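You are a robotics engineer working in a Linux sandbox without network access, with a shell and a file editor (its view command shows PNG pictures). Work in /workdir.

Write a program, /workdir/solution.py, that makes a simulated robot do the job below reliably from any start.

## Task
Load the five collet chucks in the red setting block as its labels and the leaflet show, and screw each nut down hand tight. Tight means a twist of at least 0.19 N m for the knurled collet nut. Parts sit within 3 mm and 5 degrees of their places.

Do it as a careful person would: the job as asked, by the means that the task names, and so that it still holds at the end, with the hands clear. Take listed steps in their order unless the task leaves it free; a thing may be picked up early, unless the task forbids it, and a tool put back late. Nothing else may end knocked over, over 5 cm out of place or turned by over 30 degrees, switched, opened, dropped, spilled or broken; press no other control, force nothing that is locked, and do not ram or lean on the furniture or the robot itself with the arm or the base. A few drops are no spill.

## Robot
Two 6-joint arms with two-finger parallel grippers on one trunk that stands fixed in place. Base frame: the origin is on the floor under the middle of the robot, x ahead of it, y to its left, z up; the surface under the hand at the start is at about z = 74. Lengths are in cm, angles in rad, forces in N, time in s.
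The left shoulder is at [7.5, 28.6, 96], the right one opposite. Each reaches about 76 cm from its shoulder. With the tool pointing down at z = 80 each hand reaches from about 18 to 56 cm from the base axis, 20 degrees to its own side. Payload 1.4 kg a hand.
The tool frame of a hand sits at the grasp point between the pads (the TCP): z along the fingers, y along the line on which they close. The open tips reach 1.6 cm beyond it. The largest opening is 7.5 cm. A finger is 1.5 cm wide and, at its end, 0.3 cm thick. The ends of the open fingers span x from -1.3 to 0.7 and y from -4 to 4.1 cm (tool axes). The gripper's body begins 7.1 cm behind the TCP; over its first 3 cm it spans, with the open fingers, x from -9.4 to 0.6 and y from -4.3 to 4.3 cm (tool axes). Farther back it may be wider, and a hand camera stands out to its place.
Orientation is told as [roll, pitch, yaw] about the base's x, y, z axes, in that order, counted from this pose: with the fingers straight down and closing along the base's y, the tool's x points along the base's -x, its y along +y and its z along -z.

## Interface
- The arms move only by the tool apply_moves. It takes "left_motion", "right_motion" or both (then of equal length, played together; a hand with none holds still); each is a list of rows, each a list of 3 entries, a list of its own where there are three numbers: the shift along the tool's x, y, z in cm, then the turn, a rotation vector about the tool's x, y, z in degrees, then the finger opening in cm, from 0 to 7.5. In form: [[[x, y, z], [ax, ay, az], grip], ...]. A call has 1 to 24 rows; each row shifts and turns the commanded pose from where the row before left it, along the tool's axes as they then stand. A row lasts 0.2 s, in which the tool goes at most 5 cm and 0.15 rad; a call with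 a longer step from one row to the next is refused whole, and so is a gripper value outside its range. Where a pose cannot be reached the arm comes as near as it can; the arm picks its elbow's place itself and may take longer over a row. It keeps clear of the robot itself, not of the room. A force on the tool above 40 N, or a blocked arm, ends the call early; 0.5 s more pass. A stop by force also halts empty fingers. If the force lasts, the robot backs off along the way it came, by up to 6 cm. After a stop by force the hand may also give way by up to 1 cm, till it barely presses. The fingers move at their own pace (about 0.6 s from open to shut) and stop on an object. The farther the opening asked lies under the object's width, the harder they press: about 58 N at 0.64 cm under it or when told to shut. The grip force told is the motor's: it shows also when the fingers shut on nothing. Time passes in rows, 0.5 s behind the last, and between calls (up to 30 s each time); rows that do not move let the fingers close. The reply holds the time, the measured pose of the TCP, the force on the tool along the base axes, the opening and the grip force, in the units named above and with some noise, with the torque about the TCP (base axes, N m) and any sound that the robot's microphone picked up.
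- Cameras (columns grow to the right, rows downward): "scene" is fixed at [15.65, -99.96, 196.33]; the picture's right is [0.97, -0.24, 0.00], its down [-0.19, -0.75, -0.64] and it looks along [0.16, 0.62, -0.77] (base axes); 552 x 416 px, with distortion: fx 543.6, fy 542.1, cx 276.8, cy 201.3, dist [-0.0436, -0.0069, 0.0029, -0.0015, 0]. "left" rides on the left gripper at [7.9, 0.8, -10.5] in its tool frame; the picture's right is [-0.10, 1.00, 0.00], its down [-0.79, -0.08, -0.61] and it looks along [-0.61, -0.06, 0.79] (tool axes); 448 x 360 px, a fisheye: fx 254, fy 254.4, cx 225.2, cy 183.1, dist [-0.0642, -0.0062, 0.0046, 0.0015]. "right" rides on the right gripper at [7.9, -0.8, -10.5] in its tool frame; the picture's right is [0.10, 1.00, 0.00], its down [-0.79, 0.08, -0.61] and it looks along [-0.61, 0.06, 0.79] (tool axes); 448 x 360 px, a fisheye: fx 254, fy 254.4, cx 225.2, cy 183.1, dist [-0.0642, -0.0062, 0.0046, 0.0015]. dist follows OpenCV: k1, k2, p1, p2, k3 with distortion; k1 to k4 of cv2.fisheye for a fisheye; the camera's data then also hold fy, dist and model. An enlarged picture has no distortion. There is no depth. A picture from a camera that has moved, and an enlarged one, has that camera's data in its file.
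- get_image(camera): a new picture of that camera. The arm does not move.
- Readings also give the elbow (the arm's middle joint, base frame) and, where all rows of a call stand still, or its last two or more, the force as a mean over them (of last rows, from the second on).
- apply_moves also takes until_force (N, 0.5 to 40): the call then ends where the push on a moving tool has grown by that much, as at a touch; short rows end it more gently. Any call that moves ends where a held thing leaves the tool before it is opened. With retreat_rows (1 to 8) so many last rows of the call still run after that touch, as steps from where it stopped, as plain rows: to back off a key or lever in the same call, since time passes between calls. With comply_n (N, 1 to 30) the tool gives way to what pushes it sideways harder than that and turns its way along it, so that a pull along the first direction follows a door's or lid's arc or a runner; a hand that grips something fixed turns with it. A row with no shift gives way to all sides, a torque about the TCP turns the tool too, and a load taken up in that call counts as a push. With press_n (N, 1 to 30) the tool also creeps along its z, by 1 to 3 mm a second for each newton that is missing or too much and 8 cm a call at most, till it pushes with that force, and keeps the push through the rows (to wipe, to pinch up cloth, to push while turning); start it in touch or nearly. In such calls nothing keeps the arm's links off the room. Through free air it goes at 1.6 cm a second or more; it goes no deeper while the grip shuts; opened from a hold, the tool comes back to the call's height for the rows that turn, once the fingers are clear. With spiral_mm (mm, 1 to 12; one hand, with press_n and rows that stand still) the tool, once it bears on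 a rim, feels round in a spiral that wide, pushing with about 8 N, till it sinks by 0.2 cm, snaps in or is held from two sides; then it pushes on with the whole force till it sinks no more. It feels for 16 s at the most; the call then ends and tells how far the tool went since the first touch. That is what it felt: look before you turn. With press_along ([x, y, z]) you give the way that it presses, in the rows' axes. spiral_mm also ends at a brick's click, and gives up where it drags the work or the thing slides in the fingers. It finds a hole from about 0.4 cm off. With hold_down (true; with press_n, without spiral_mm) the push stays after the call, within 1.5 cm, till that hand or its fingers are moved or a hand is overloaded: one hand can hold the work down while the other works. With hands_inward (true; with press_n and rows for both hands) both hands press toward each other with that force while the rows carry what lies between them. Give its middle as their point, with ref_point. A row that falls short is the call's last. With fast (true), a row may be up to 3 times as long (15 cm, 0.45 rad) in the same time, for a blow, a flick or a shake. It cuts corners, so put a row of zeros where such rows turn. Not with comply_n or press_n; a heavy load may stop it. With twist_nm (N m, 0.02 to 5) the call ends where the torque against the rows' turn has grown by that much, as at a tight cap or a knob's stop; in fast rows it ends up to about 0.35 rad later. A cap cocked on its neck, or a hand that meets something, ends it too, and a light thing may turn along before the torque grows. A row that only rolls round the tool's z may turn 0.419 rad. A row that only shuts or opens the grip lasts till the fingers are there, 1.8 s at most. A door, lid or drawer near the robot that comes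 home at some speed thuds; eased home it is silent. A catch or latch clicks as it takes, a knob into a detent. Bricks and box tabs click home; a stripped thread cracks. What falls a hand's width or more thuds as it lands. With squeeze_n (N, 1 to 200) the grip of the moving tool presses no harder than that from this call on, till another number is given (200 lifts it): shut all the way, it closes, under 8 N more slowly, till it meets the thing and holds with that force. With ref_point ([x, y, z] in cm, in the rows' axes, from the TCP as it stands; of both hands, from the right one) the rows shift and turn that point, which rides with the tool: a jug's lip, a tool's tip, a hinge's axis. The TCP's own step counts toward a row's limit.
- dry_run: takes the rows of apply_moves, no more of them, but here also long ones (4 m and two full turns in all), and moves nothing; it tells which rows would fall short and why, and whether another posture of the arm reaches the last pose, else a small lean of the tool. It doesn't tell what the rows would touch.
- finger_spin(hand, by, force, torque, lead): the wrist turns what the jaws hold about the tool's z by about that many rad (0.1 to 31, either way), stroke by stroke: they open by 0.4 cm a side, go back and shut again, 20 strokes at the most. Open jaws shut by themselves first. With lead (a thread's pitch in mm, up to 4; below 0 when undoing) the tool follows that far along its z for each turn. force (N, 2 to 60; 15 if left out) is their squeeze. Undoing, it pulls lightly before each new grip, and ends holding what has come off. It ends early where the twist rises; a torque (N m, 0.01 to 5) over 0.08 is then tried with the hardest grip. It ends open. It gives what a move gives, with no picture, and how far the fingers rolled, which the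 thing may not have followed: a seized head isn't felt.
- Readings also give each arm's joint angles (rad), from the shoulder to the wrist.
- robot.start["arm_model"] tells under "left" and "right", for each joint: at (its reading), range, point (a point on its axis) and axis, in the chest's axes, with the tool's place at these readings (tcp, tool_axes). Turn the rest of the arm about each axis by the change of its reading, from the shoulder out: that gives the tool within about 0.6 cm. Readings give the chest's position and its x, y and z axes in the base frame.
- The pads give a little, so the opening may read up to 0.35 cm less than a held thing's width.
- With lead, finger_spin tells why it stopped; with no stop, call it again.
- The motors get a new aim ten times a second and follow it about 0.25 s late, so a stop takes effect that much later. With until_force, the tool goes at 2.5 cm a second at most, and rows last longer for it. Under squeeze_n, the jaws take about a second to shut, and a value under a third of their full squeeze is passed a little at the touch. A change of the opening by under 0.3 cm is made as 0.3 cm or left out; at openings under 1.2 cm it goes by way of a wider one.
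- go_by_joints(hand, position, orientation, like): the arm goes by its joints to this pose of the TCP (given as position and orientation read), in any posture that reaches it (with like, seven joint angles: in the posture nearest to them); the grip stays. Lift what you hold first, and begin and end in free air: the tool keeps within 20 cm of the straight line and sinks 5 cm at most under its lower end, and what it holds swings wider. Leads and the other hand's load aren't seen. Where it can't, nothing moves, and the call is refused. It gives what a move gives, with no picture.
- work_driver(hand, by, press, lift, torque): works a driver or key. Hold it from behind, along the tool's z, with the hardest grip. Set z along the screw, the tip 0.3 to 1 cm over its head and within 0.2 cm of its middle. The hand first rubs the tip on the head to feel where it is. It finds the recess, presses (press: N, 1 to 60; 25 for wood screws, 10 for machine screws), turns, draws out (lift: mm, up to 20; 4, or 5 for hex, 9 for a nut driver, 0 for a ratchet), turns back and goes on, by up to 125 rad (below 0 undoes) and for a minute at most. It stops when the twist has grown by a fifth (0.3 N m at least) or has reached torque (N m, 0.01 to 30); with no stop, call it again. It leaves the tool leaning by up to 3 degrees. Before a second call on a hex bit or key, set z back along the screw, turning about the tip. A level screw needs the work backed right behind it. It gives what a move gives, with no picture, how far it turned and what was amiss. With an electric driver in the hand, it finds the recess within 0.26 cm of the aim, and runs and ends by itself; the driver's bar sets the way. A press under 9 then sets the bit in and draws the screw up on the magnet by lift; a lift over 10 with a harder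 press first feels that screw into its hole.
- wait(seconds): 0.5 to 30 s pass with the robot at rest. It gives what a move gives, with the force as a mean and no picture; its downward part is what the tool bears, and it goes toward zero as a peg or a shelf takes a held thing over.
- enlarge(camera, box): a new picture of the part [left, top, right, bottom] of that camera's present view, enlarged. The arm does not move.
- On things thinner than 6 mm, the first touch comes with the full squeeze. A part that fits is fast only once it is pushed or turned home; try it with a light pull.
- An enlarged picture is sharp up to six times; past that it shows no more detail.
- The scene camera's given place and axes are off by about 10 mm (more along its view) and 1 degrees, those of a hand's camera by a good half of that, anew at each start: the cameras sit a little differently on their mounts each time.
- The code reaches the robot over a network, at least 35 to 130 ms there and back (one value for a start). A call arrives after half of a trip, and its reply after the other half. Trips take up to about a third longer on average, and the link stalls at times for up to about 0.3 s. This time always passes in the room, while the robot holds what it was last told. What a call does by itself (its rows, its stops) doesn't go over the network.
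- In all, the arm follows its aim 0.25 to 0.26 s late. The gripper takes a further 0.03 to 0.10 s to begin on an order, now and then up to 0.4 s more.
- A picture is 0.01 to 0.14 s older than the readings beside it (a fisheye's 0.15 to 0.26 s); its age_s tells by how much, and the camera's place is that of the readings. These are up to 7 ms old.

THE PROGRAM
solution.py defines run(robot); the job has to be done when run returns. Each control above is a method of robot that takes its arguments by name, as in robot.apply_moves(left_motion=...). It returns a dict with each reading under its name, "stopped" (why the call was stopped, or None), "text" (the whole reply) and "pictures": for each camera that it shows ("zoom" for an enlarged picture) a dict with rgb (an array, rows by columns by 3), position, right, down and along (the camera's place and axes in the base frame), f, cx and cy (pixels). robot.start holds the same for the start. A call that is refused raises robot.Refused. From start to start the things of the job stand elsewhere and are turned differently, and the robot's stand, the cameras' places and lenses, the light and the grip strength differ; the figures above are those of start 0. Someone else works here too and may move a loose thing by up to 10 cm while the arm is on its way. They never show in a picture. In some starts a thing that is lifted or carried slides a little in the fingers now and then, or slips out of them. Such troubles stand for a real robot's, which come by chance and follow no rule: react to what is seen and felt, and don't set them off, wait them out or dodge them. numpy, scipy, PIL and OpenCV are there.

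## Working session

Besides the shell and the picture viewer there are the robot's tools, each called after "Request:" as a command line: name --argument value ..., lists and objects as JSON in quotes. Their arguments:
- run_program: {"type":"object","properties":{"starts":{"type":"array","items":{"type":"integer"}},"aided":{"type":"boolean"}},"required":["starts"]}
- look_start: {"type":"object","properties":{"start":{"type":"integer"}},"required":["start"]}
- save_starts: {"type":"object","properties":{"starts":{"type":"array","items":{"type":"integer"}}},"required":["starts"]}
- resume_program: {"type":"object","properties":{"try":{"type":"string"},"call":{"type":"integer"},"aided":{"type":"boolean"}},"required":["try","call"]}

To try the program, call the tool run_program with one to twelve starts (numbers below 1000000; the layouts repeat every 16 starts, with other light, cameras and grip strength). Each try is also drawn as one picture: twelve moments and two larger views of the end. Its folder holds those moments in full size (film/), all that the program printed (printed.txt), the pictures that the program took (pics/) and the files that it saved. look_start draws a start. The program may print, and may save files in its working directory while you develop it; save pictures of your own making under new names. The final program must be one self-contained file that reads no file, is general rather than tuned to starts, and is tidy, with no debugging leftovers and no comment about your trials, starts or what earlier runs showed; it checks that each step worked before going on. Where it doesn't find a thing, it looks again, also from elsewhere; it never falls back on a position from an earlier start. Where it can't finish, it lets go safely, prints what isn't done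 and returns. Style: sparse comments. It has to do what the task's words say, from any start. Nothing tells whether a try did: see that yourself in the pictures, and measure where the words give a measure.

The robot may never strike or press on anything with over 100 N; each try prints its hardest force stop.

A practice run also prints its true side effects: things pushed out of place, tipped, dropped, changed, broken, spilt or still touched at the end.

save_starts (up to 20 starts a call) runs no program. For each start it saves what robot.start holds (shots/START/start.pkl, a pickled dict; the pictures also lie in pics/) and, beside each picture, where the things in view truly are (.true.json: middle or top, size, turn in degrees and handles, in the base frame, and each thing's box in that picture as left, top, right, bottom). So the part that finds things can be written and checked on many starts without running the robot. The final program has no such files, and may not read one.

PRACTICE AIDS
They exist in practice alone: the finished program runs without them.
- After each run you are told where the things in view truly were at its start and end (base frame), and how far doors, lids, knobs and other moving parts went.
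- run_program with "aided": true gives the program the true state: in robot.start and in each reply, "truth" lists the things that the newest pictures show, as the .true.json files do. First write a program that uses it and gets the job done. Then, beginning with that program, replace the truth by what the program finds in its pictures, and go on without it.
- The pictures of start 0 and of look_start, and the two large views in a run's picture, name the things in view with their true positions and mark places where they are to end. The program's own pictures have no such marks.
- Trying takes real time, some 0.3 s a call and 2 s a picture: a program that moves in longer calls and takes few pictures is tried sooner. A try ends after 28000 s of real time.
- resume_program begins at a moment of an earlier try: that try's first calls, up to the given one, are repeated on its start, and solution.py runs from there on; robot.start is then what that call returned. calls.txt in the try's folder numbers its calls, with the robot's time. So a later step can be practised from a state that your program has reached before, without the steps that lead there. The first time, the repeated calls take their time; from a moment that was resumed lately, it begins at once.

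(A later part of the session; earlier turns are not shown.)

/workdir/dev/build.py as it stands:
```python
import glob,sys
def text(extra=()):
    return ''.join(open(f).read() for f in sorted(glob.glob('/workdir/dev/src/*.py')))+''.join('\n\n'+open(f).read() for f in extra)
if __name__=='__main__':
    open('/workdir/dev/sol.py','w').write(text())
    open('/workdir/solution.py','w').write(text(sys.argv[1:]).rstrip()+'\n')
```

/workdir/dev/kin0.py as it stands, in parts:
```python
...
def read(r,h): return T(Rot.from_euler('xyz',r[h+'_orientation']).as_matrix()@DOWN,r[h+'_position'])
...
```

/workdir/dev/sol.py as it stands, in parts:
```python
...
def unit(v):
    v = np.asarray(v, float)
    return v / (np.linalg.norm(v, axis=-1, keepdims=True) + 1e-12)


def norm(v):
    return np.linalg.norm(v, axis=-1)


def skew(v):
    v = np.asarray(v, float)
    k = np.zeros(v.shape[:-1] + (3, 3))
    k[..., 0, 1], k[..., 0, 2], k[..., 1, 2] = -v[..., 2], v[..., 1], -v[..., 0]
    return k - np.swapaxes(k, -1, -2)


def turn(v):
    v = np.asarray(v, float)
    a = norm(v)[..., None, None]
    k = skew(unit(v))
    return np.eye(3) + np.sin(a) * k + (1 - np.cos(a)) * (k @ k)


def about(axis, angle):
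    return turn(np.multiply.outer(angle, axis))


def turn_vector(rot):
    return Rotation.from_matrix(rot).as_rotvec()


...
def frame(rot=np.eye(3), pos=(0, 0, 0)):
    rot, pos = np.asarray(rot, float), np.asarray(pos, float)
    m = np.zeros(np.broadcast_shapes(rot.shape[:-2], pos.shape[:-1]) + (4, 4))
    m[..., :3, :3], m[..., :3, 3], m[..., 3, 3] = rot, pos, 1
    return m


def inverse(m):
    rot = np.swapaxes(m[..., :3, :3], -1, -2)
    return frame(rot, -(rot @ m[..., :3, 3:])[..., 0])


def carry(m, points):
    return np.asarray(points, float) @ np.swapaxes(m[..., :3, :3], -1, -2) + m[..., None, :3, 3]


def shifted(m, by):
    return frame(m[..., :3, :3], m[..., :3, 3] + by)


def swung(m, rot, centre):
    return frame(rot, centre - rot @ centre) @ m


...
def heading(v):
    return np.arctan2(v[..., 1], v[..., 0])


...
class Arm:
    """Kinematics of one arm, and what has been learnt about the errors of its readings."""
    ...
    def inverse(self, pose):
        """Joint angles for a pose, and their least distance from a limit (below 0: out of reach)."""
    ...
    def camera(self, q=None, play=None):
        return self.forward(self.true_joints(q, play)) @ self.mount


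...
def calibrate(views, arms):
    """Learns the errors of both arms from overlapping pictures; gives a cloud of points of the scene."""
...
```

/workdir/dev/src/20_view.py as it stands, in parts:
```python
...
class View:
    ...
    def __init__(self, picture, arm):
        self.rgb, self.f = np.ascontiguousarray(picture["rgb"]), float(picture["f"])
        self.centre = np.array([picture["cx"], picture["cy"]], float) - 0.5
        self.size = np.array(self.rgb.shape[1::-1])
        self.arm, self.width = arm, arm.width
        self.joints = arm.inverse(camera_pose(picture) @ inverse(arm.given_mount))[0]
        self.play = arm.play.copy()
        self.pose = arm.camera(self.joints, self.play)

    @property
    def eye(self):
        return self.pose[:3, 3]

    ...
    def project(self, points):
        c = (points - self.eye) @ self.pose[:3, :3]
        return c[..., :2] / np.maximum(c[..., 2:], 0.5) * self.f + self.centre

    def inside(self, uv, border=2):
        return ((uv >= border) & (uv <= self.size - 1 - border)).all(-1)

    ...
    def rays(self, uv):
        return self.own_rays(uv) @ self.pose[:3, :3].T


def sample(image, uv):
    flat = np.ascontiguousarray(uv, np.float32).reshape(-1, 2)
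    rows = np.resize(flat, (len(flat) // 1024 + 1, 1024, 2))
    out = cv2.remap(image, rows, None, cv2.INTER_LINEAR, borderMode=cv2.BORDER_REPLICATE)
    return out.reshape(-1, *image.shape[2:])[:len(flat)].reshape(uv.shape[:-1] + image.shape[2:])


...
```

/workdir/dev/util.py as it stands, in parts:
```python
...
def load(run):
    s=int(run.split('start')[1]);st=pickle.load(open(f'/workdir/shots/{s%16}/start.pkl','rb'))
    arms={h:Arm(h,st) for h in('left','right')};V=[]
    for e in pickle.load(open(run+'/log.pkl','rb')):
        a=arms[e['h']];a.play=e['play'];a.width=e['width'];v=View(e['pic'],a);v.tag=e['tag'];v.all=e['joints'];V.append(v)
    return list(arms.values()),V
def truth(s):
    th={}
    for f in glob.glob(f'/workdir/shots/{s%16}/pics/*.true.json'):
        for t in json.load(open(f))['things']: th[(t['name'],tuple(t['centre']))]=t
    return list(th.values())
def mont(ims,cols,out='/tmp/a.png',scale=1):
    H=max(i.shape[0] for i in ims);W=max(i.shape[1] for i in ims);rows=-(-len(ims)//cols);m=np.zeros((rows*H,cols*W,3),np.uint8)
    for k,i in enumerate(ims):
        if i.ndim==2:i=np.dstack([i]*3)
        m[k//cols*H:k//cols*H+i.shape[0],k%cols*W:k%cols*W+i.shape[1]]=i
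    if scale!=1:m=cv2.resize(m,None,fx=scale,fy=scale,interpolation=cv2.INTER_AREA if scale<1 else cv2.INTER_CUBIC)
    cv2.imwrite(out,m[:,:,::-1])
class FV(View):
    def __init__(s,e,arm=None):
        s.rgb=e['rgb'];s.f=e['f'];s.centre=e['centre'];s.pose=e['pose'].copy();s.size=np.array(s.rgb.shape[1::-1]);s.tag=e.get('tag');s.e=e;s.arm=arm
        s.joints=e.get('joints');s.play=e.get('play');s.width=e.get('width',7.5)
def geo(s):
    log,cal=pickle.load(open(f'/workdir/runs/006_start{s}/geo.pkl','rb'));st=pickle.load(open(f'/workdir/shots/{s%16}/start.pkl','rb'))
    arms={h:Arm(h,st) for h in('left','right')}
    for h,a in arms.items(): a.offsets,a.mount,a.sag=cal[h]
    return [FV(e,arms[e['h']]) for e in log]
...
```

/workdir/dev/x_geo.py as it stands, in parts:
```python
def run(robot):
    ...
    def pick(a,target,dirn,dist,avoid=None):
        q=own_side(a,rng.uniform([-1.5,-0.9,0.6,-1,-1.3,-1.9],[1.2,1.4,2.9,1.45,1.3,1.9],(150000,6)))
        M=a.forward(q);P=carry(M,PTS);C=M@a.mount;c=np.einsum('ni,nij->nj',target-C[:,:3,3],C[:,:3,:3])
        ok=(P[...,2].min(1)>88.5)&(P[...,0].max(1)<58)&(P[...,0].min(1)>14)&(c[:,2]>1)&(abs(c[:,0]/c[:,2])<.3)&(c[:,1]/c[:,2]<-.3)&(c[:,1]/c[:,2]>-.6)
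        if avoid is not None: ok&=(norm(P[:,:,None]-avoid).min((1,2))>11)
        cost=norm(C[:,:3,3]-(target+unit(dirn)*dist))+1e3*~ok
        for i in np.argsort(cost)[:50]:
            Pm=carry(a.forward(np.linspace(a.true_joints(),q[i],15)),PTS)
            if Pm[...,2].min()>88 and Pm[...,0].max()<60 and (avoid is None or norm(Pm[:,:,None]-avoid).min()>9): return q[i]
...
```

View /tmp/a.png

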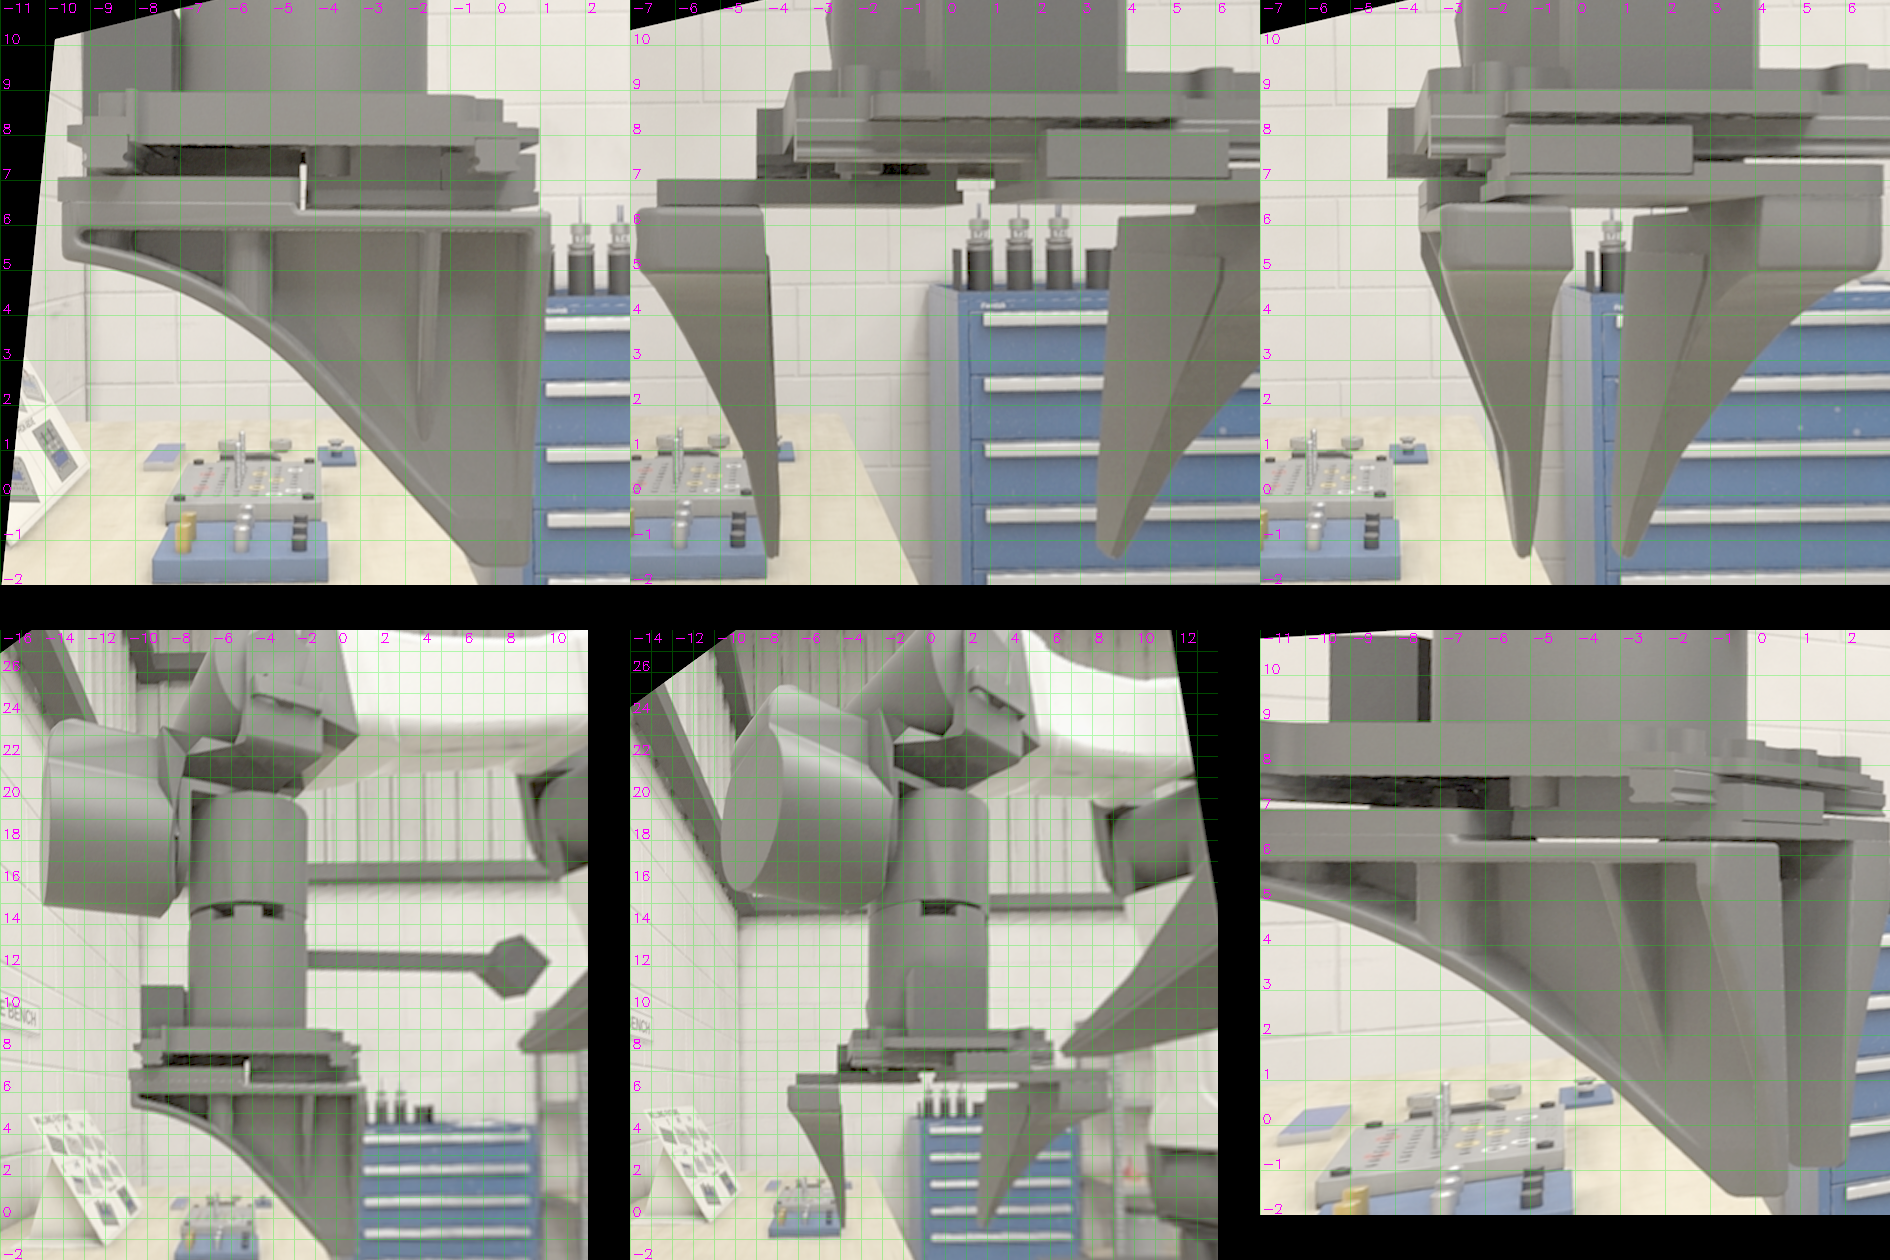

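```bash
cd /workdir/dev; cat > src/22_shape.py <<'E'
# ---------------------------------------------------------------- shapes

def box_distance(p, box):
    d = abs(p - box[:3]) - box[3:]
    return norm(np.maximum(d, 0)) + np.minimum(d.max(-1), 0)


def span(x, y, z):
    ends = np.array([(-a, a) if np.isscalar(a) else a for a in (x, y, z)], float)
    return np.r_[ends.mean(1), np.ptp(ends, axis=1) / 2]


def loop(corners):
    return list(zip(corners, corners[1:] + corners[:1]))


def rectangle(x, y, z, middle=(0, 0), trim=0.0):
    sides = np.array(loop([(middle[0] + i * x, middle[1] + j * y, z) for i, j in ((1, 1), (-1, 1), (-1, -1), (1, -1))]))
    inward = trim * unit(sides[:, 1] - sides[:, 0])
    return list(sides + np.stack([inward, -inward], 1))


class Shape:
    """A solid made of an outline of (z, r) turned about z, and boxes; rims (z, r, x, y) and lines show as edges."""
    CELL, PAD = 0.04, 4.0

    def __init__(self, outline=(), boxes=(), cuts=(), rims=(), lines=(), flanks=None):
        self.outline, self.boxes, self.cuts = np.array(outline, float).reshape(-1, 2), list(boxes), list(cuts)
        self.rims = np.array([(tuple(rim) + (0, 0))[:4] for rim in rims], float).reshape(-1, 4)
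        self.lines = np.array(lines, float).reshape(-1, 2, 3)
        pairs = np.stack([self.outline[:-1], self.outline[1:]], 1)
        self.flanks = pairs[pairs[:, 1, 0] - pairs[:, 0, 0] > 0.3] if flanks is None else np.array(flanks, float)
        hull = list(self.boxes)
        if len(self.outline):
            self.length, self.radius = self.outline.max(0)
            hull.append(span(self.radius, self.radius, (0, self.length)))
            cells = np.zeros((int((self.radius + self.PAD) / self.CELL), int((self.length + 2 * self.PAD) / self.CELL)), np.uint8)
            corners = np.vstack([self.outline, self.outline[[-1, 0]] * [1, 0]]) + [self.PAD, 0]
            cv2.fillPoly(cells, [np.int32(np.round(corners / self.CELL))], 1)
            self.table = self.CELL * (ndimage.distance_transform_edt(1 - cells) - ndimage.distance_transform_edt(cells) + cells)
        hull = np.array(hull)
        self.hull = span(*np.stack([(hull[:, :3] - hull[:, 3:]).min(0), (hull[:, :3] + hull[:, 3:]).max(0)], 1))

    def distance(self, p):
        d = [box_distance(p, box) for box in self.boxes]
        if len(self.outline):
            at = np.stack([norm(p[..., :2]), p[..., 2] + self.PAD], -1) / self.CELL
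            cell = np.clip(np.rint(at), 0, np.array(self.table.shape) - 1).astype(int)
            d.append(self.table[cell[..., 0], cell[..., 1]] + self.CELL * np.maximum(norm(at - cell) - 1, 0))
        d = np.min(d, axis=0)
        for cut in self.cuts:
            d = np.maximum(d, -box_distance(p, cut))
        return d

    def edges(self, eye, spacing):
        """Points on the edges that an eye at this place sees, and the edges' directions there."""
        lines, points, ways = list(self.lines), [], []
        for (z0, r0), (z1, r1) in self.flanks:
            cosine = (r0 + (r1 - r0) / (z1 - z0) * (eye[2] - z0)) / (norm(eye[:2]) + 1e-9)
            for side in (-1, 1) if abs(cosine) < 0.8 else ():
                out = about(Z, heading(eye) + side * np.arccos(cosine))[:, 0]
                lines.append((r0 * out + z0 * Z, r1 * out + z1 * Z))
        for a, b in lines:
            count = int(norm(b - a) / spacing) + 1
            points.append(a + (np.arange(count)[:, None] + 0.5) / count * (b - a))
            ways.append(np.tile(unit(b - a), (count, 1)))
        for z, r, x, y in self.rims:
            rot = about(Z, np.linspace(0, 2 * np.pi, int(2 * np.pi * r / spacing) + 4, endpoint=False))
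            points.append(rot[..., 0] * r + [x, y, z])
            ways.append(rot[..., 1])
        points, ways = np.vstack(points), np.vstack(ways)
        sight = unit(eye - points)
        steps = np.array([0.0, 0.12, 0.25, 0.45, 0.7, 1.1, 1.6, 2.3, 3.2, 4.5, 6.0])
        depth = self.distance(points[:, None] + steps[:, None] * sight[:, None])
        seen = (depth[:, 0] < 0.12) & (depth[:, 1:].min(1) > np.minimum(depth[:, 0], 0) - 0.03)
        seen &= norm(np.cross(ways, sight)) > 0.3
        return points[seen], ways[seen]


@dataclass(eq=False)
class Thing:
    kind: str
    shape: Shape
    pose: np.ndarray
    size: int = 0

    @property
    def axis(self):
        return self.pose[:3, 2]

    @property
    def middle(self):
        return self.point(*self.shape.hull[:3])

    @property
    def corners(self):
        hull = self.shape.hull
        return carry(self.pose, hull[:3] + hull[3:] * np.array(list(itertools.product((-1, 1), repeat=3))))

    def point(self, x, y, z):
        return self.pose[:3, :3] @ [x, y, z] + self.pose[:3, 3]

    def at(self, pose):
        return Thing(self.kind, self.shape, pose, self.size)

    def distance(self, points):
        return self.shape.distance((points - self.pose[:3, 3]) @ self.pose[:3, :3])

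    def edges(self, eye, spacing):
        points, ways = self.shape.edges((eye - self.pose[:3, 3]) @ self.pose[:3, :3], spacing)
        return carry(self.pose, points), ways @ self.pose[:3, :3].T


def hidden(points, eye, blockers):
    """Which points an eye cannot see for the things in between."""
    out = np.zeros(len(points), bool)
    for thing in blockers:
        start, end = carry(inverse(thing.pose), points), carry(inverse(thing.pose), [eye])
        hull, run = thing.shape.hull, end - start + 1e-9
        cross = (np.stack([hull[:3] - hull[3:], hull[:3] + hull[3:]])[:, None] - start) / run
        near, far = np.maximum(cross.min(0).max(1), 0.15 / norm(run)), np.minimum(cross.max(0).min(1), 1)
        todo = np.nonzero(~out & (near < far))[0]
        for _ in range(14):
            if not len(todo):
                break
            gap = thing.shape.distance(start[todo] + near[todo, None] * run[todo])
            out[todo[gap < 0.02]] = True
            near[todo] += np.maximum(gap, 0.12) / norm(run[todo])
            todo = todo[(gap >= 0.02) & (near[todo] < far[todo])]
    return out


E
cat > src/35_fit.py <<'E'
# ---------------------------------------------------------------- fitting shapes to pictures

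def leeway(shift, tilt=0.0, spin=0.0, axes=np.eye(3)):
    """Columns of likely shifts and turns: one standard deviation along and about each of these axes."""
    turns = np.r_[np.broadcast_to(tilt, 2), spin]
    return np.kron(np.eye(2), axes) * np.r_[np.broadcast_to(shift, 3), turns]


def moved(pose, step, centre):
    return shifted(swung(pose, turn(step[3:]), centre), step[:3])


def toned(view, step):
    shrink = max(step, 1.0)
    image = np.float32(255 * (np.arange(256) / 255) ** 0.6)[view.rgb]
    return cv2.GaussianBlur(image, (0, 0), 0.45 * shrink + 0.25)


class Probes:
    """A thing's edge points in one picture, and how they move with its pose."""

    def __init__(self, thing, view, centre, blockers, count):
        self.view, self.scale = view, view.f / max((centre - view.eye) @ view.pose[:3, 2], 5)
        extent = min(4 * thing.shape.hull[3:].sum(), 900 / self.scale)
        points, ways = thing.edges(view.eye, max(2.5 * extent / count, 2.5 / self.scale))
        keep = view.inside(view.project(points), 4) & ((points - view.eye) @ view.pose[:3, 2] > 3)
        keep[keep] = ~hidden(points[keep], view.eye, [b for b in blockers + view.fingers if b is not thing])
        self.points, self.uv = points[keep], view.project(points[keep])
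        self.along = unit(view.project(self.points + 0.01 * ways[keep]) - self.uv)
        self.normal = self.along[:, ::-1] * [-1, 1]
        rate = np.stack([view.project(self.points + 0.01 * a) - self.uv for a in np.eye(3)], -1) / 0.01
        self.rate = np.concatenate([rate, -rate @ skew(self.points - centre)], -1)

    def strength(self, steps, blur):
        """Mean contrast across the edges, for each of many changes of the pose."""
        image = toned(self.view, blur * self.scale)
        gx, gy = (cv2.Sobel(image, -1, *d) * max(blur * self.scale, 1.5) / 4 for d in ((1, 0), (0, 1)))
        ones = np.ones(3, np.float32)
        tensor = np.dstack([(gx * gx) @ ones, (gx * gy) @ ones, (gy * gy) @ ones])
        xx, xy, yy = np.moveaxis(sample(tensor, self.uv + np.moveaxis(self.rate @ steps.T, -1, 0)), -1, 0)
        nx, ny = np.float32(self.normal.T)
        square = np.maximum(nx * nx * xx + 2 * nx * ny * xy + ny * ny * yy, 0)
        contrast = np.maximum(np.sqrt(square) - 1.5 * np.sqrt(abs(xx + yy - square)), 0)
        return (contrast / (contrast + 14)).sum(1)

    def peaks(self, reach):
        """Offsets (pixels) and weights of the edges found across each point."""
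        step = max(reach * self.scale / 12, 0.7)
        half = max(int(reach * self.scale / step), 3) + 2
        grid = (np.arange(-half, half + 1)[:, None, None] * self.normal[:, None, None]
                + np.array([-1.4, 0, 1.4])[:, None] * self.along[:, None, None])
        colour = sample(toned(self.view, step), self.uv[:, None, None] + step * grid).mean(2)
        slope = norm(colour[:, 2:] - colour[:, :-2])
        before, here, after = slope[:, :-2], slope[:, 1:-1], slope[:, 2:]
        offsets = np.arange(2 - half, half - 1) + np.clip(0.5 * (after - before) / (2 * here - before - after + 1e-6), -1, 1)
        sharp = np.maximum(here - 0.6 * ndimage.uniform_filter1d(slope, 9)[:, 1:-1] - 0.6, 0)
        weights = ((here > before) & (here >= after)) * sharp / (sharp + 5)
        best = np.argsort(-weights, axis=1)[:, :4]
        return step * np.take_along_axis(offsets, best, 1), np.take_along_axis(weights, best, 1), step


def fit(thing, views, free, reach=0.5, slack=0.0, blockers=(), centre=None, count=220):
    """Moves a thing, as far as free allows, until its edges meet those in the pictures.

    With slack, each camera may shift by about that much too. Gives the share of the edges that were met.
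    """
    blockers, free = list(blockers), free[:, norm(free.T) > 0]
    local = carry(inverse(thing.pose), [thing.middle if centre is None else centre])[0]
    k = free.shape[1]
    state, met = np.zeros(k + 2 * len(views)), 0.0

    def shift(step):
        state[:] += step
        thing.pose = moved(thing.pose, free @ step[:k], thing.point(*local))
        for view, by in zip(views, step[k:].reshape(-1, 2)):
            view.pose = shifted(view.pose, -slack * view.pose[:3, :2] @ by)

    def probes():
        return [Probes(thing, view, thing.point(*local), blockers, count) for view in views]

    if reach > 0.35:
        seen = [p for p in probes() if len(p.uv)]
        tries = np.random.default_rng(0).normal(size=(700, k))
        best = np.zeros(k)
        for wide, blur in ((1.0, reach / 5), (0.3, reach / 9)):
            options = best + wide * np.vstack([np.zeros(k), tries[:int(700 * wide)]])
            score = sum(p.strength(options @ free.T, blur) for p in seen) / (sum(len(p.uv) for p in seen) + 1)
            best = options[np.argmax(score - 0.004 * (options ** 2).sum(1))]
        shift(np.r_[best, np.zeros(2 * len(views))])
    for near in [r for r in (0.45, 0.22) if r < 1.5 * reach] + [0.1]:
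        rows, found, weights, fine = [], [], [], []
        for i, p in enumerate(probes()):
            if len(p.uv):
                offsets, strong, step = p.peaks(near)
                row = np.zeros((len(p.uv), len(state)))
                row[:, :k] = np.einsum("ni,nij->nj", p.normal, p.rate) @ free / p.scale
                row[:, k + 2 * i:k + 2 * i + 2] = p.normal * slack
                rows.append(row), found.append(offsets / p.scale), weights.append(strong)
                fine.append(np.full((len(row), 1), max(0.8 * step / p.scale, 0.018)))
        if not rows:
            return 0.0
        rows, found, weights, fine = map(np.vstack, (rows, found, weights, fine))
        step = np.zeros(len(state))
        for wide in near * np.geomspace(0.5, 0.08, 9):
            sigma = np.maximum(wide, fine)
            likely = weights * np.exp(-0.5 * ((found - (rows @ step)[:, None]) / sigma) ** 2)
            share = likely / (likely.sum(1, keepdims=True) + 0.12) / (3 * sigma ** 2)
            step = np.linalg.solve((rows * share.sum(1)[:, None]).T @ rows + np.eye(len(state)),
                                   rows.T @ (share * found).sum(1) - state)
        met = np.minimum(likely.max(1) / 0.35, 1).sum() / max(len(rows), 25)
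        shift(step)
    return float(met)


E
cat > src/24_parts.py <<'E'
# ---------------------------------------------------------------- the things of the job

BENCH = 74.0
SIZES = (6, 8, 9, 10, 12)

SLOT = [((s * 2.15, t * 0.8, z0), (s * 2.15, t * 0.8, z1)) for s in (-1, 1) for t in (-1, 1) for z0, z1 in ((7.15, 7.85), (8.65, 9.05))]
SLOT += [((s * 1.63, t * 0.8, z), (s * 2.15, t * 0.8, z)) for s in (-1, 1) for t in (-1, 1) for z in (7.1, 9.1)]
SLOT += [((s * 1.63, -0.8, 9.1), (s * 1.63, 0.8, 9.1)) for s in (-1, 1)]
CHUCK = Shape([(0, 0.3), (0.2, 0.55), (0.55, 0.55), (0.7, 0.35), (1.8, 0.35), (1.8, 0.82), (2.2, 0.82), (2.2, 0.885),
               (7.1, 1.6), (7.1, 2.3), (7.9, 2.3), (8.13, 1.9), (8.4, 1.9), (8.62, 2.3), (9.1, 2.3), (9.1, 1.3),
               (11.3, 1.3), (11.3, 1.35), (12.4, 1.35), (12.5, 1.25), (12.5, 1.05), (12.42, 0.97), (9.8, 0.97)],
              cuts=[span(x, 0.8, (7, 9.2)) for x in ((1.63, 3), (-3, -1.63))], lines=SLOT,
              rims=[(0.1, 0.45), (1.8, 0.82), (2.2, 0.885), (7.1, 1.6), (7.1, 2.3), (9.1, 2.3), (10.3, 1.3), (12.42, 0.97), (12.45, 1.31)])


def collet_shape(size):
    bore = size / 20 + 0.02
    return Shape([(0, 0.75), (0.2, 0.95), (3.25, 0.95), (3.25, 0.75), (3.6, 0.75), (3.6, bore + 0.08), (3.52, bore), (0, bore), (0, 0.75)],
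                 rims=[(0, bore), (0, 0.75), (0.2, 0.95), (2.35, 0.95), (3.22, 0.95), (3.25, 0.75), (3.6, 0.75), (3.52, bore)])


NUT = Shape([(0, 1.75), (1.95, 1.75), (2.2, 1.5), (2.2, 0.78), (1.8, 0.78), (1.8, 1.4), (0, 1.4), (0, 1.75)],
            rims=[(0, 1.75), (1.95, 1.75), (2.2, 1.5), (2.2, 0.78)])
COLLETS = {size: collet_shape(size) for size in SIZES}


E
python3 - <<'E'
import re
p='/workdir/dev/src/20_view.py';s=open(p).read()
s=s.replace("""        self.pose = arm.camera(self.joints, self.play)

""","""        self.pose = arm.camera(self.joints, self.play)
        self.fingers = []

""")
open(p,'w').write(s)
p='/workdir/dev/util.py';s=open(p).read()
s=s.replace("s.joints=e.get('joints');","s.fingers=[];s.joints=e.get('joints');")
s+='''
def draw(v,things,blockers=(),sc=2,gain=1.5,crop=None):
    im=cv2.resize((255*(v.rgb/255.)**(1/gain)).astype(np.uint8),None,fx=sc,fy=sc,interpolation=cv2.INTER_CUBIC)
    for t in things:
        p=Probes(t,v,t.middle,list(blockers),300)
        for u in p.uv: cv2.circle(im,tuple(np.int32((u*sc+(sc-1)/2)*16)),14,(0,255,0) if t.kind!='collet' else (255,0,255),-1,cv2.LINE_AA,4)
    if crop:
        u=np.int32(v.project(things[0].middle)*sc);im=cv2.getRectSubPix(im,(crop,crop),tuple(map(float,u)))
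    return im
def onz(v,uv,z):
    r=v.rays(uv);return v.eye+r*((z-v.eye[2])/r[...,2])[...,None]
def along(ax,pos,x=Z):
    y=unit(np.cross(ax,x));return frame(np.stack([np.cross(y,ax),y,ax],1),pos)
'''
open(p,'w').write(s)
E
python3 build.py x_geo.py; cat > g2.py <<'E'
from util import *
import time
V=geo(0)
v=V[43]
a=onz(v,[175,104],76.15);b=onz(v,[308,418],76.15);ax=unit(b-a);c=(a+b)/2
t=Thing('chuck',CHUCK,along(ax,c-6.25*ax))
t0=time.time();print(fit(t,[v],leeway([.3,.3,.5],.05,.05),.5),t.middle,t.axis,time.time()-t0)
vs=V[43:47]
t0=time.time();print(fit(t,vs,leeway([.3,.3,.5],.05,.05),.5,slack=.2),t.middle,t.axis,time.time()-t0)
print([v.pose[:3,3]-v.e['pose'][:3,3] for v in vs])
ims=[draw(v,[t]) for v in vs]
mont(ims,2)
for nm,sh,c,idx in [('collet',COLLETS[10],[29.9,-43.1,74],[28,29,30]),('nut',NUT,[61.3,-29.7,74],[24,25,26,27]),('collet',COLLETS[9],[56.8,-38.1,74],[31,33,35,36,37,41]),('collet',COLLETS[6],[63.2,-41.4,74],[31,33,35,36,37,38])]:
    t=Thing(nm,sh,frame(pos=c));vs=[V[i] for i in idx];print(nm,fit(t,vs,leeway(.5),1,slack=.05),t.pose[:3,3]-c)
E
python3 g2.py
```

```text
0.7335891884821243 [42.88 -0.22 75.17] [-0.72 -0.69  0.03] 0.03903818130493164
0.6040362894284298 [42.75 -0.38 75.26] [-0.72 -0.69  0.02] 0.12737202644348145
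[array([-0.13, -0.16,  0.12]), array([-0.19, -0.08, -0.04]), array([ 0.02, -0.2 , -0.18]), array([ 0.02, -0.2 , -0.17])]
collet 0.7708749753946236 [-1.42 -0.52 -0.08]
nut 0.23483950520378394 [-0.37 -1.28 -1.17]
collet 0.4437976834086849 [-1.28 -1.57 -0.48]
collet 0.33242991653698495 [-1.78 -1.62  0.02]
```

View /tmp/a.png

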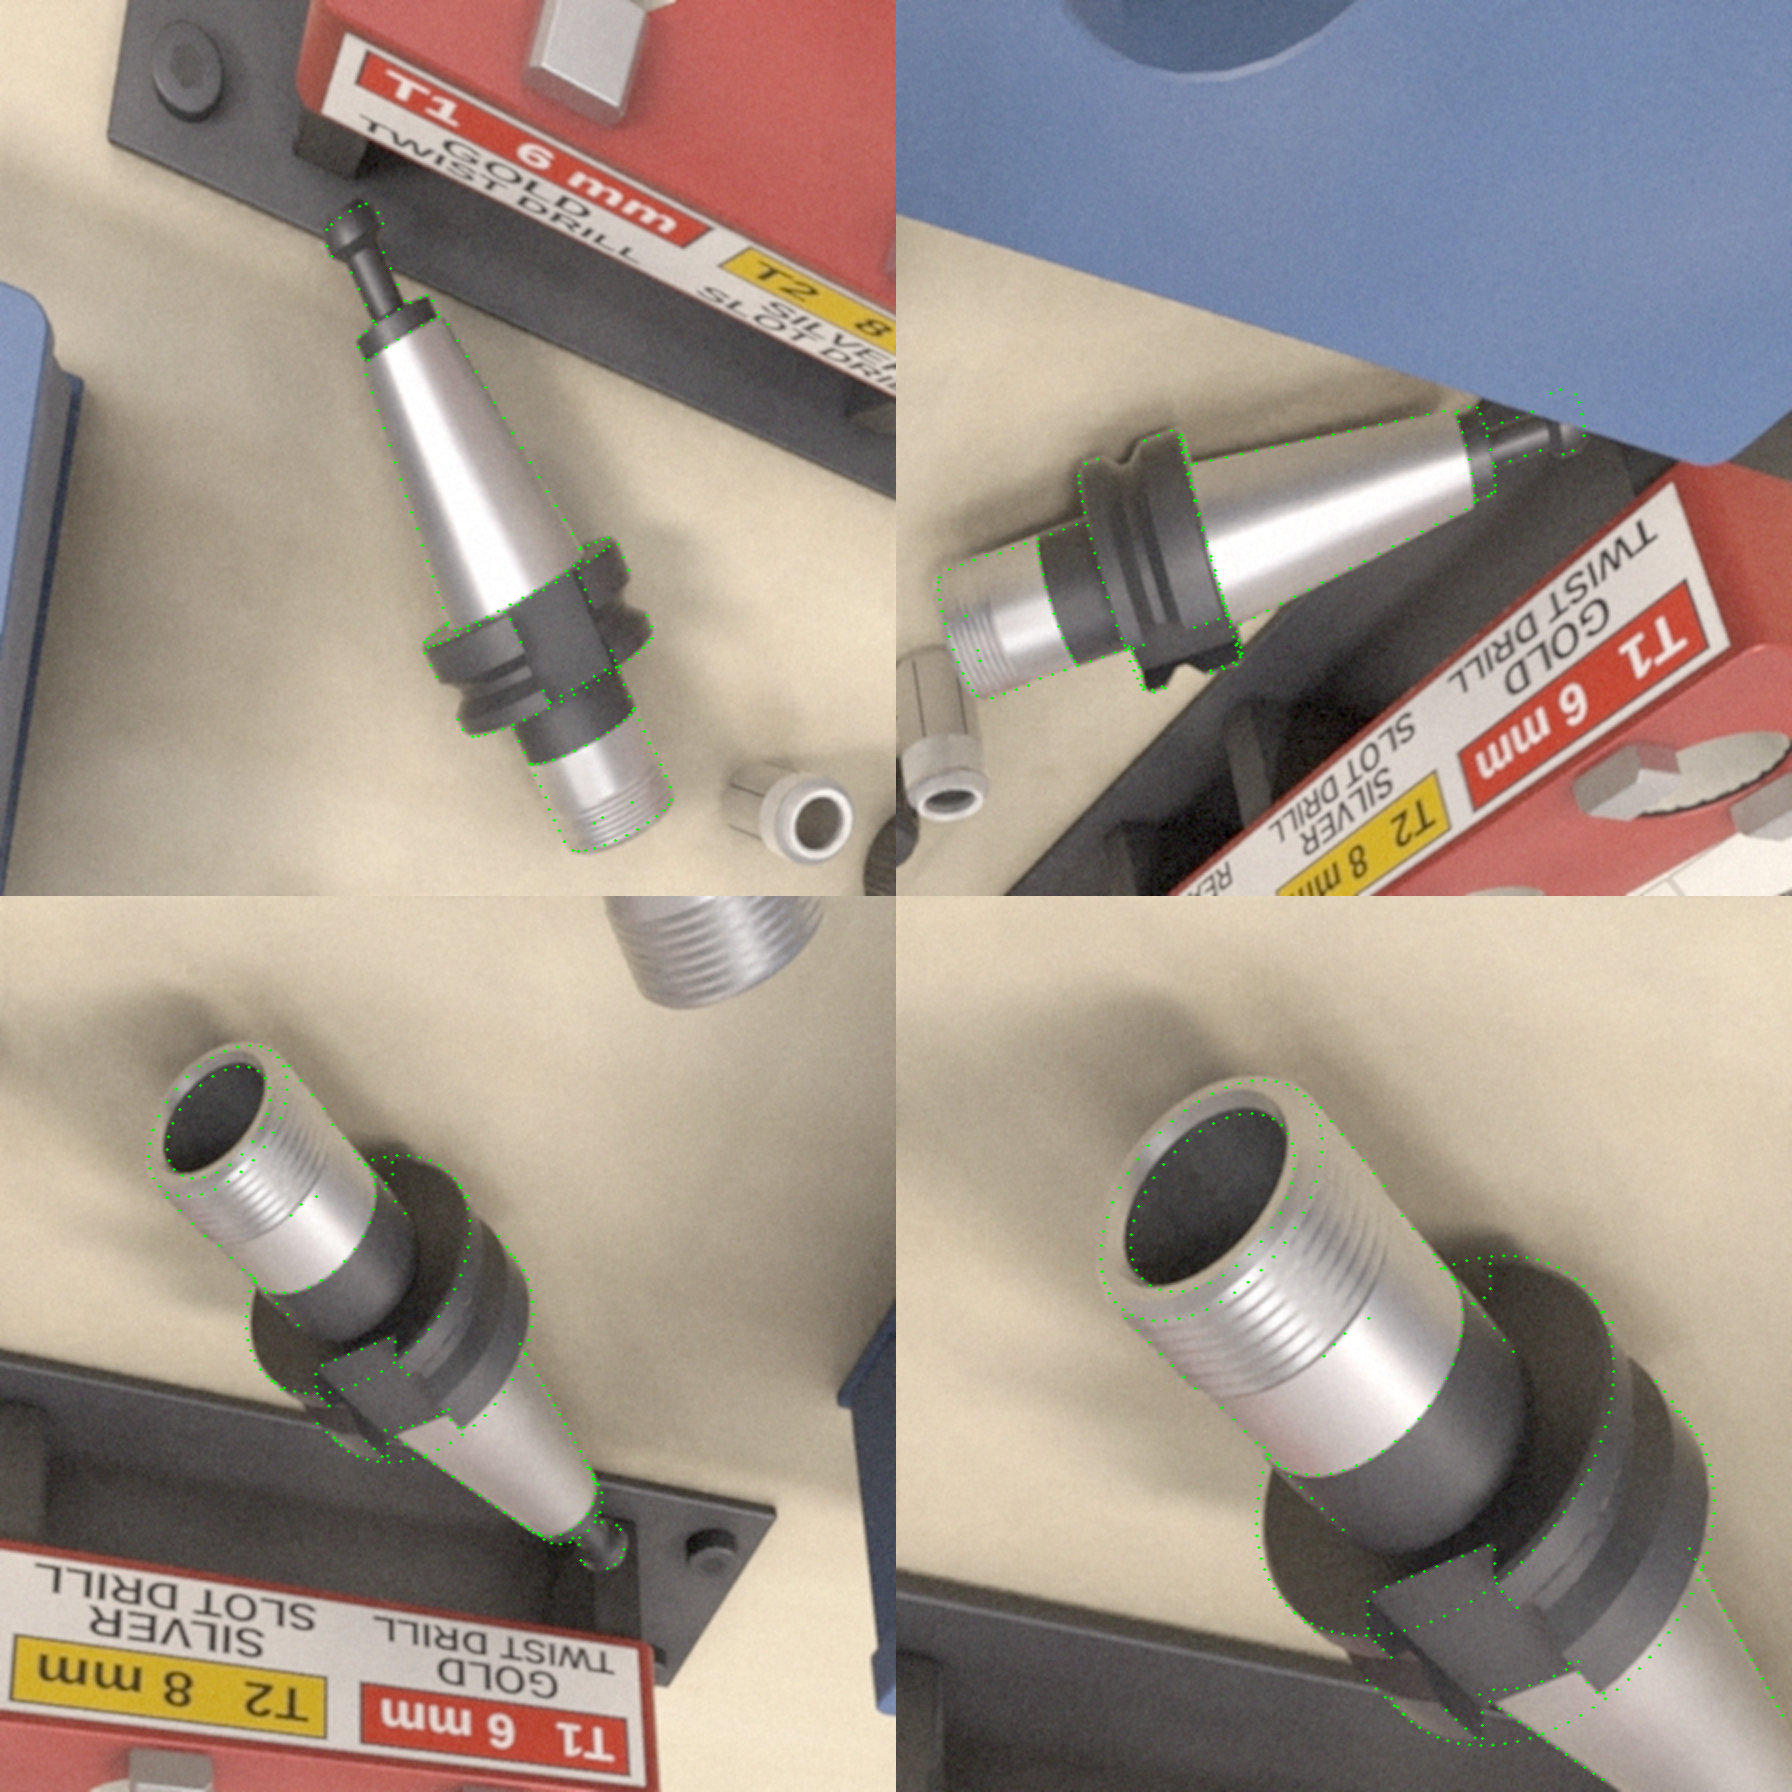

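```bash
cd /workdir/dev; cat t_cal.py | head -40; cat > g3.py <<'E'
from util import *
def rep(arms):
    for a in arms:
        off=inverse(a.given_mount)@a.mount;print(a.name,np.degrees(a.offsets),off[:3,3],np.degrees(turn_vector(off[:3,:3])),np.degrees(a.sag))
V=geo(0);rep([V[0].arm,V[1].arm])
arms,W=load('/workdir/runs/005_start0');S=[v for v in W if v.tag=='survey'];c=calibrate(S,arms);rep(arms);print(len(c))
print(max(abs(a.joints-b.joints).max() for a,b in zip(V[:24],S)))
st=pickle.load(open('/workdir/shots/0/start.pkl','rb'));arms={h:Arm(h,st) for h in('left','right')}
for v in V[:24]: v.arm=arms[v.arm.name]
c=calibrate(V[:24],list(arms.values()));rep(arms.values());print(len(c))
E
python3 g3.py; grep -n "given\|chest" /workdir/runs/006_start0/calls.txt | head -3; ls /workdir/runs/006_start0
```

```text
from util import *
import sol,time,sys
for s in map(int,sys.argv[1:]):
    arms,V=load(f'../runs/005_start{s}');S=[v for v in V if v.tag=='survey']
    t=time.time();cloud=calibrate(S,arms);print(s,len(cloud),'%.1fs'%(time.time()-t),'table z',np.median(cloud[(abs(cloud[:,2]-74)<.7),2]),(abs(cloud[:,2]-74)<.7).sum())
    for a in arms:
        off=inverse(a.given_mount)@a.mount
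        own=[v for v in S if v.arm is a];r=own[0].own_rays(fingertips(own));w=r@a.mount[:3,:3].T;e=a.mount[:3,3]
        P=e+w*((np.array([-3.89,3.89])-e[1])/w[:,1])[:,None];P2=e+w*((1.55-e[2])/w[:,2])[:,None]
        print('  ',a.name,np.degrees(a.offsets),off[:3,3],np.degrees(turn_vector(off[:3,:3])),np.degrees(a.sag[1:5]),P2[:,:2].ravel())
left [-2.31 -0.08 -0.33 -2.3   2.17 -2.66] [-0.22 -0.29  0.38] [ 0.31 -0.22  0.17] [0.   0.08 0.06 0.71 1.83 0.  ]
right [-1.14  0.21  0.64  0.38 -1.05  0.21] [-0.57 -0.02  0.47] [-0.24 -1.12 -0.04] [0.   0.05 0.05 0.55 0.52 0.  ]
left [-2.26 -0.15 -0.08 -2.41  2.17 -2.55] [-0.23 -0.3   0.36] [ 0.27 -0.18  0.13] [0.   0.07 0.05 0.66 1.72 0.  ]
right [-1.07  0.27  0.65  0.35 -1.04  0.21] [-0.57 -0.01  0.44] [-0.27 -1.13 -0.05] [0.   0.05 0.05 0.49 0.39 0.  ]
303
0.016425588365561294
left [-2.34  0.06 -0.43 -2.3   2.18 -2.58] [-0.22 -0.29  0.34] [ 0.3 -0.2  0.1] [0.   0.08 0.06 0.71 1.68 0.  ]
right [-1.2   0.2   0.73  0.32 -1.06  0.18] [-0.57 -0.05  0.42] [-0.31 -1.15 -0.  ] [0.   0.05 0.04 0.51 0.35 0.  ]
285
calls.txt
film
film.png
geo.pkl
pics
printed.txt
solution.py
```

```bash
cd /workdir/dev; cat > g3.py <<'E'
from util import *
def plane(c):
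    c=c[abs(c[:,2]-74)<2.5];A=np.c_[np.ones(len(c)),c[:,0]-45,c[:,1]];best=None;rng=np.random.default_rng(0)
    for k in range(2000):
        p=rng.normal(size=3)*[.6,.02,.015]+[74,0,0];n=(abs(A@p-c[:,2])<.15).sum()
        if best is None or n>best[0]:best=(n,p)
    m=abs(A@best[1]-c[:,2])<.15;return np.linalg.lstsq(A[m],c[m,2])[0],m.sum(),len(c)
for s in (0,4,6,7,8,9,11,13):
    arms,W=load(f'/workdir/runs/005_start{s}');S=[v for v in W if v.tag=='survey'];c=calibrate(S,arms)
    p,n,m=plane(c);print(s,len(c),'plane',p*[1,57.3,57.3],n,m,[np.degrees(a.offsets[:3]) for a in arms])
    for t in truth(s):
        if 'collet' in t['name'].split()[-1] and t['tilt']==0 or 'nut' in t['name']:
            sh=NUT if 'nut' in t['name'] else COLLETS[8];c0=np.r_[t['centre'][:2],t['foot_top_z'][0]]
            th=Thing('x',sh,frame(pos=c0));vs=sorted([v for v in S if v.inside(v.project(c0),20) and v.project(c0)[1]<300],key=lambda v:norm(v.eye-c0))[:6]
            sc=fit(th,vs,leeway(.8),1.5);print('    ',t['name'],c0,'%.2f'%sc,len(vs),th.pose[:3,3]-c0)
E
python3 g3.py
```

```text
0 303 plane [74.97 -2.32 -0.05] 16 83 [array([-2.26, -0.15, -0.08]), array([-1.07,  0.27,  0.65])]
     red collet [ 63.2 -41.4  74. ] 0.77 6 [-1.2 -1.5 -1.2]
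     green collet [ 56.8 -38.1  74. ] 0.65 6 [-1.09 -1.39 -1.13]
     blue collet [ 29.9 -43.1  74. ] 0.64 5 [-1.29 -0.63 -0.65]
     white collet [39.8 -7.7 74. ] 0.59 6 [-0.29 -0.73 -0.52]
     knurled collet nut [ 61.3 -29.7  74. ] 0.75 5 [-0.83 -1.44 -1.17]
4 341 plane [73.27 -0.72  0.03] 26 102 [array([-1.25,  0.18, -0.21]), array([-0.72,  0.34, -0.54])]
     red collet [ 33.5 -15.   74. ] 0.80 5 [ 0.54 -0.24 -0.65]
     yellow collet [41.7 -0.6 74. ] 0.80 6 [ 0.7  -0.28 -0.66]
     green collet [47.2 -0.5 74. ] 0.71 6 [ 0.69 -0.3  -0.76]
     blue collet [ 35.  -20.7  74. ] 0.75 3 [ 0.42 -0.29 -0.62]
     white collet [ 58.4 -52.2  74. ] 0.60 6 [ 0.27 -0.52 -1.05]
     knurled collet nut [ 42.4 -10.6  74. ] 0.84 4 [ 0.58 -0.31 -0.75]
6 328 plane [73.22  0.56 -1.58] 17 90 [array([-0.18,  0.26,  0.62]), array([-0.74,  0.25,  0.02])]
     red collet [51.  -6.4 74. ] 0.73 6 [-0.15 -0.19 -0.85]
     yellow collet [ 41.6 -53.8  74. ] 0.74 6 [-0.35 -0.11 -0.63]
     white collet [44.9 -4.4 74. ] 0.60 6 [-0.06 -0.22 -0.88]
     knurled collet nut [ 37.4 -32.5  74. ] 0.83 6 [-0.24 -0.11 -0.68]
     knurled collet nut [36.4 -1.8 74. ] 0.82 6 [-0.02 -0.21 -0.65]
7 334 plane [73.47 -0.81  0.03] 24 104 [array([-0.31, -0.18,  0.44]), array([-1.  , -0.29,  0.55])]
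     red collet [ 73.  -28.4  74. ] 0.81 5 [-0.66 -0.64 -0.94]
     yellow collet [ 34.2 -31.6  74. ] 0.66 5 [-0.62 -0.19 -0.36]
     green collet [42.2 -9.4 74. ] 0.74 6 [-0.36 -0.27 -0.45]
     blue collet [ 48.2 -55.3  74. ] 0.61 6 [-0.87 -0.27 -0.72]
     white collet [ 46.9 -45.6  74.8] 0.69 6 [-0.82 -0.24 -0.48]
     knurled collet nut [ 43.5 -19.   74. ] 0.85 5 [-0.53 -0.28 -0.6 ]
8 369 plane [74.   -0.59 -0.72] 24 112 [array([-2.25,  0.16, -0.26]), array([-2.42,  0.63, -0.41])]
     yellow collet [42.8  2.3 74. ] 0.77 6 [ 0.1  -1.56 -0.62]
     green collet [45.9 -3.9 74. ] 0.76 6 [-0.07 -1.68 -0.65]
     blue collet [ 45.2 -39.6  74. ] 0.62 6 [-1.53 -1.72 -0.76]
     white collet [47.1  1.1 74. ] 0.66 6 [ 0.08 -1.74 -0.65]
     knurled collet nut [43.4 24.  74. ] 0.80 5 [ 0.94 -1.46 -0.74]
9 328 plane [73.11  1.11 -1.36] 20 93 [array([0.88, 0.54, 0.37]), array([ 0.29,  0.8 , -0.02])]
     yellow collet [ 36.4 -27.7  74. ] 0.70 4 [-0.34  0.18 -0.72]
     green collet [36.3 -5.5 74. ] 0.71 6 [-0.49  0.14 -0.73]
     blue collet [ 56.8 -51.9  74. ] 0.67 6 [-0.15  0.35 -1.28]
     white collet [33.3 -9.6 74. ] 0.59 6 [-0.5   0.19 -0.58]
     knurled collet nut [ 65.7 -23.4  74. ] 0.74 6 [-0.4   0.41 -1.49]
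11 358 plane [73.52 -0.58  0.22] 26 71 [array([-0.28, -0.24,  0.52]), array([-0.03, -0.05,  0.33])]
     red collet [ 16.3 -53.4  74. ] 0.68 2 [-1.54  0.49  0.21]
     yellow collet [ 45.5 -39.4  74. ] 0.70 6 [-1.6   0.3  -0.37]
     green collet [ 24.3 -20.9  74. ] 0.71 4 [-1.59  0.38 -0.03]
     knurled collet nut [33.  -9.1 74. ] 0.85 6 [-1.54  0.4  -0.26]
13 289 plane [74.58 -2.83  0.64] 13 53 [array([2.17, 0.61, 0.37]), array([ 1.82,  0.23, -0.13])]
     red collet [ 61.7 -26.8  74. ] 0.76 6 [-0.24  1.56 -0.98]
     green collet [39.5  5.1 74. ] 0.64 6 [-1.31  0.76 -0.39]
     blue collet [ 39.2 -45.9  74. ] 0.60 6 [ 0.43  0.86 -0.62]
     white collet [ 56.3 -26.   74. ] 0.57 6 [-0.29  1.48 -0.78]
     knurled collet nut [42.1 -6.2 74. ] 0.81 6 [-0.91  0.92 -0.53]
     knurled collet nut [27.1  6.1 74. ] 0.80 5 [-1.32  0.36 -0.25]
```

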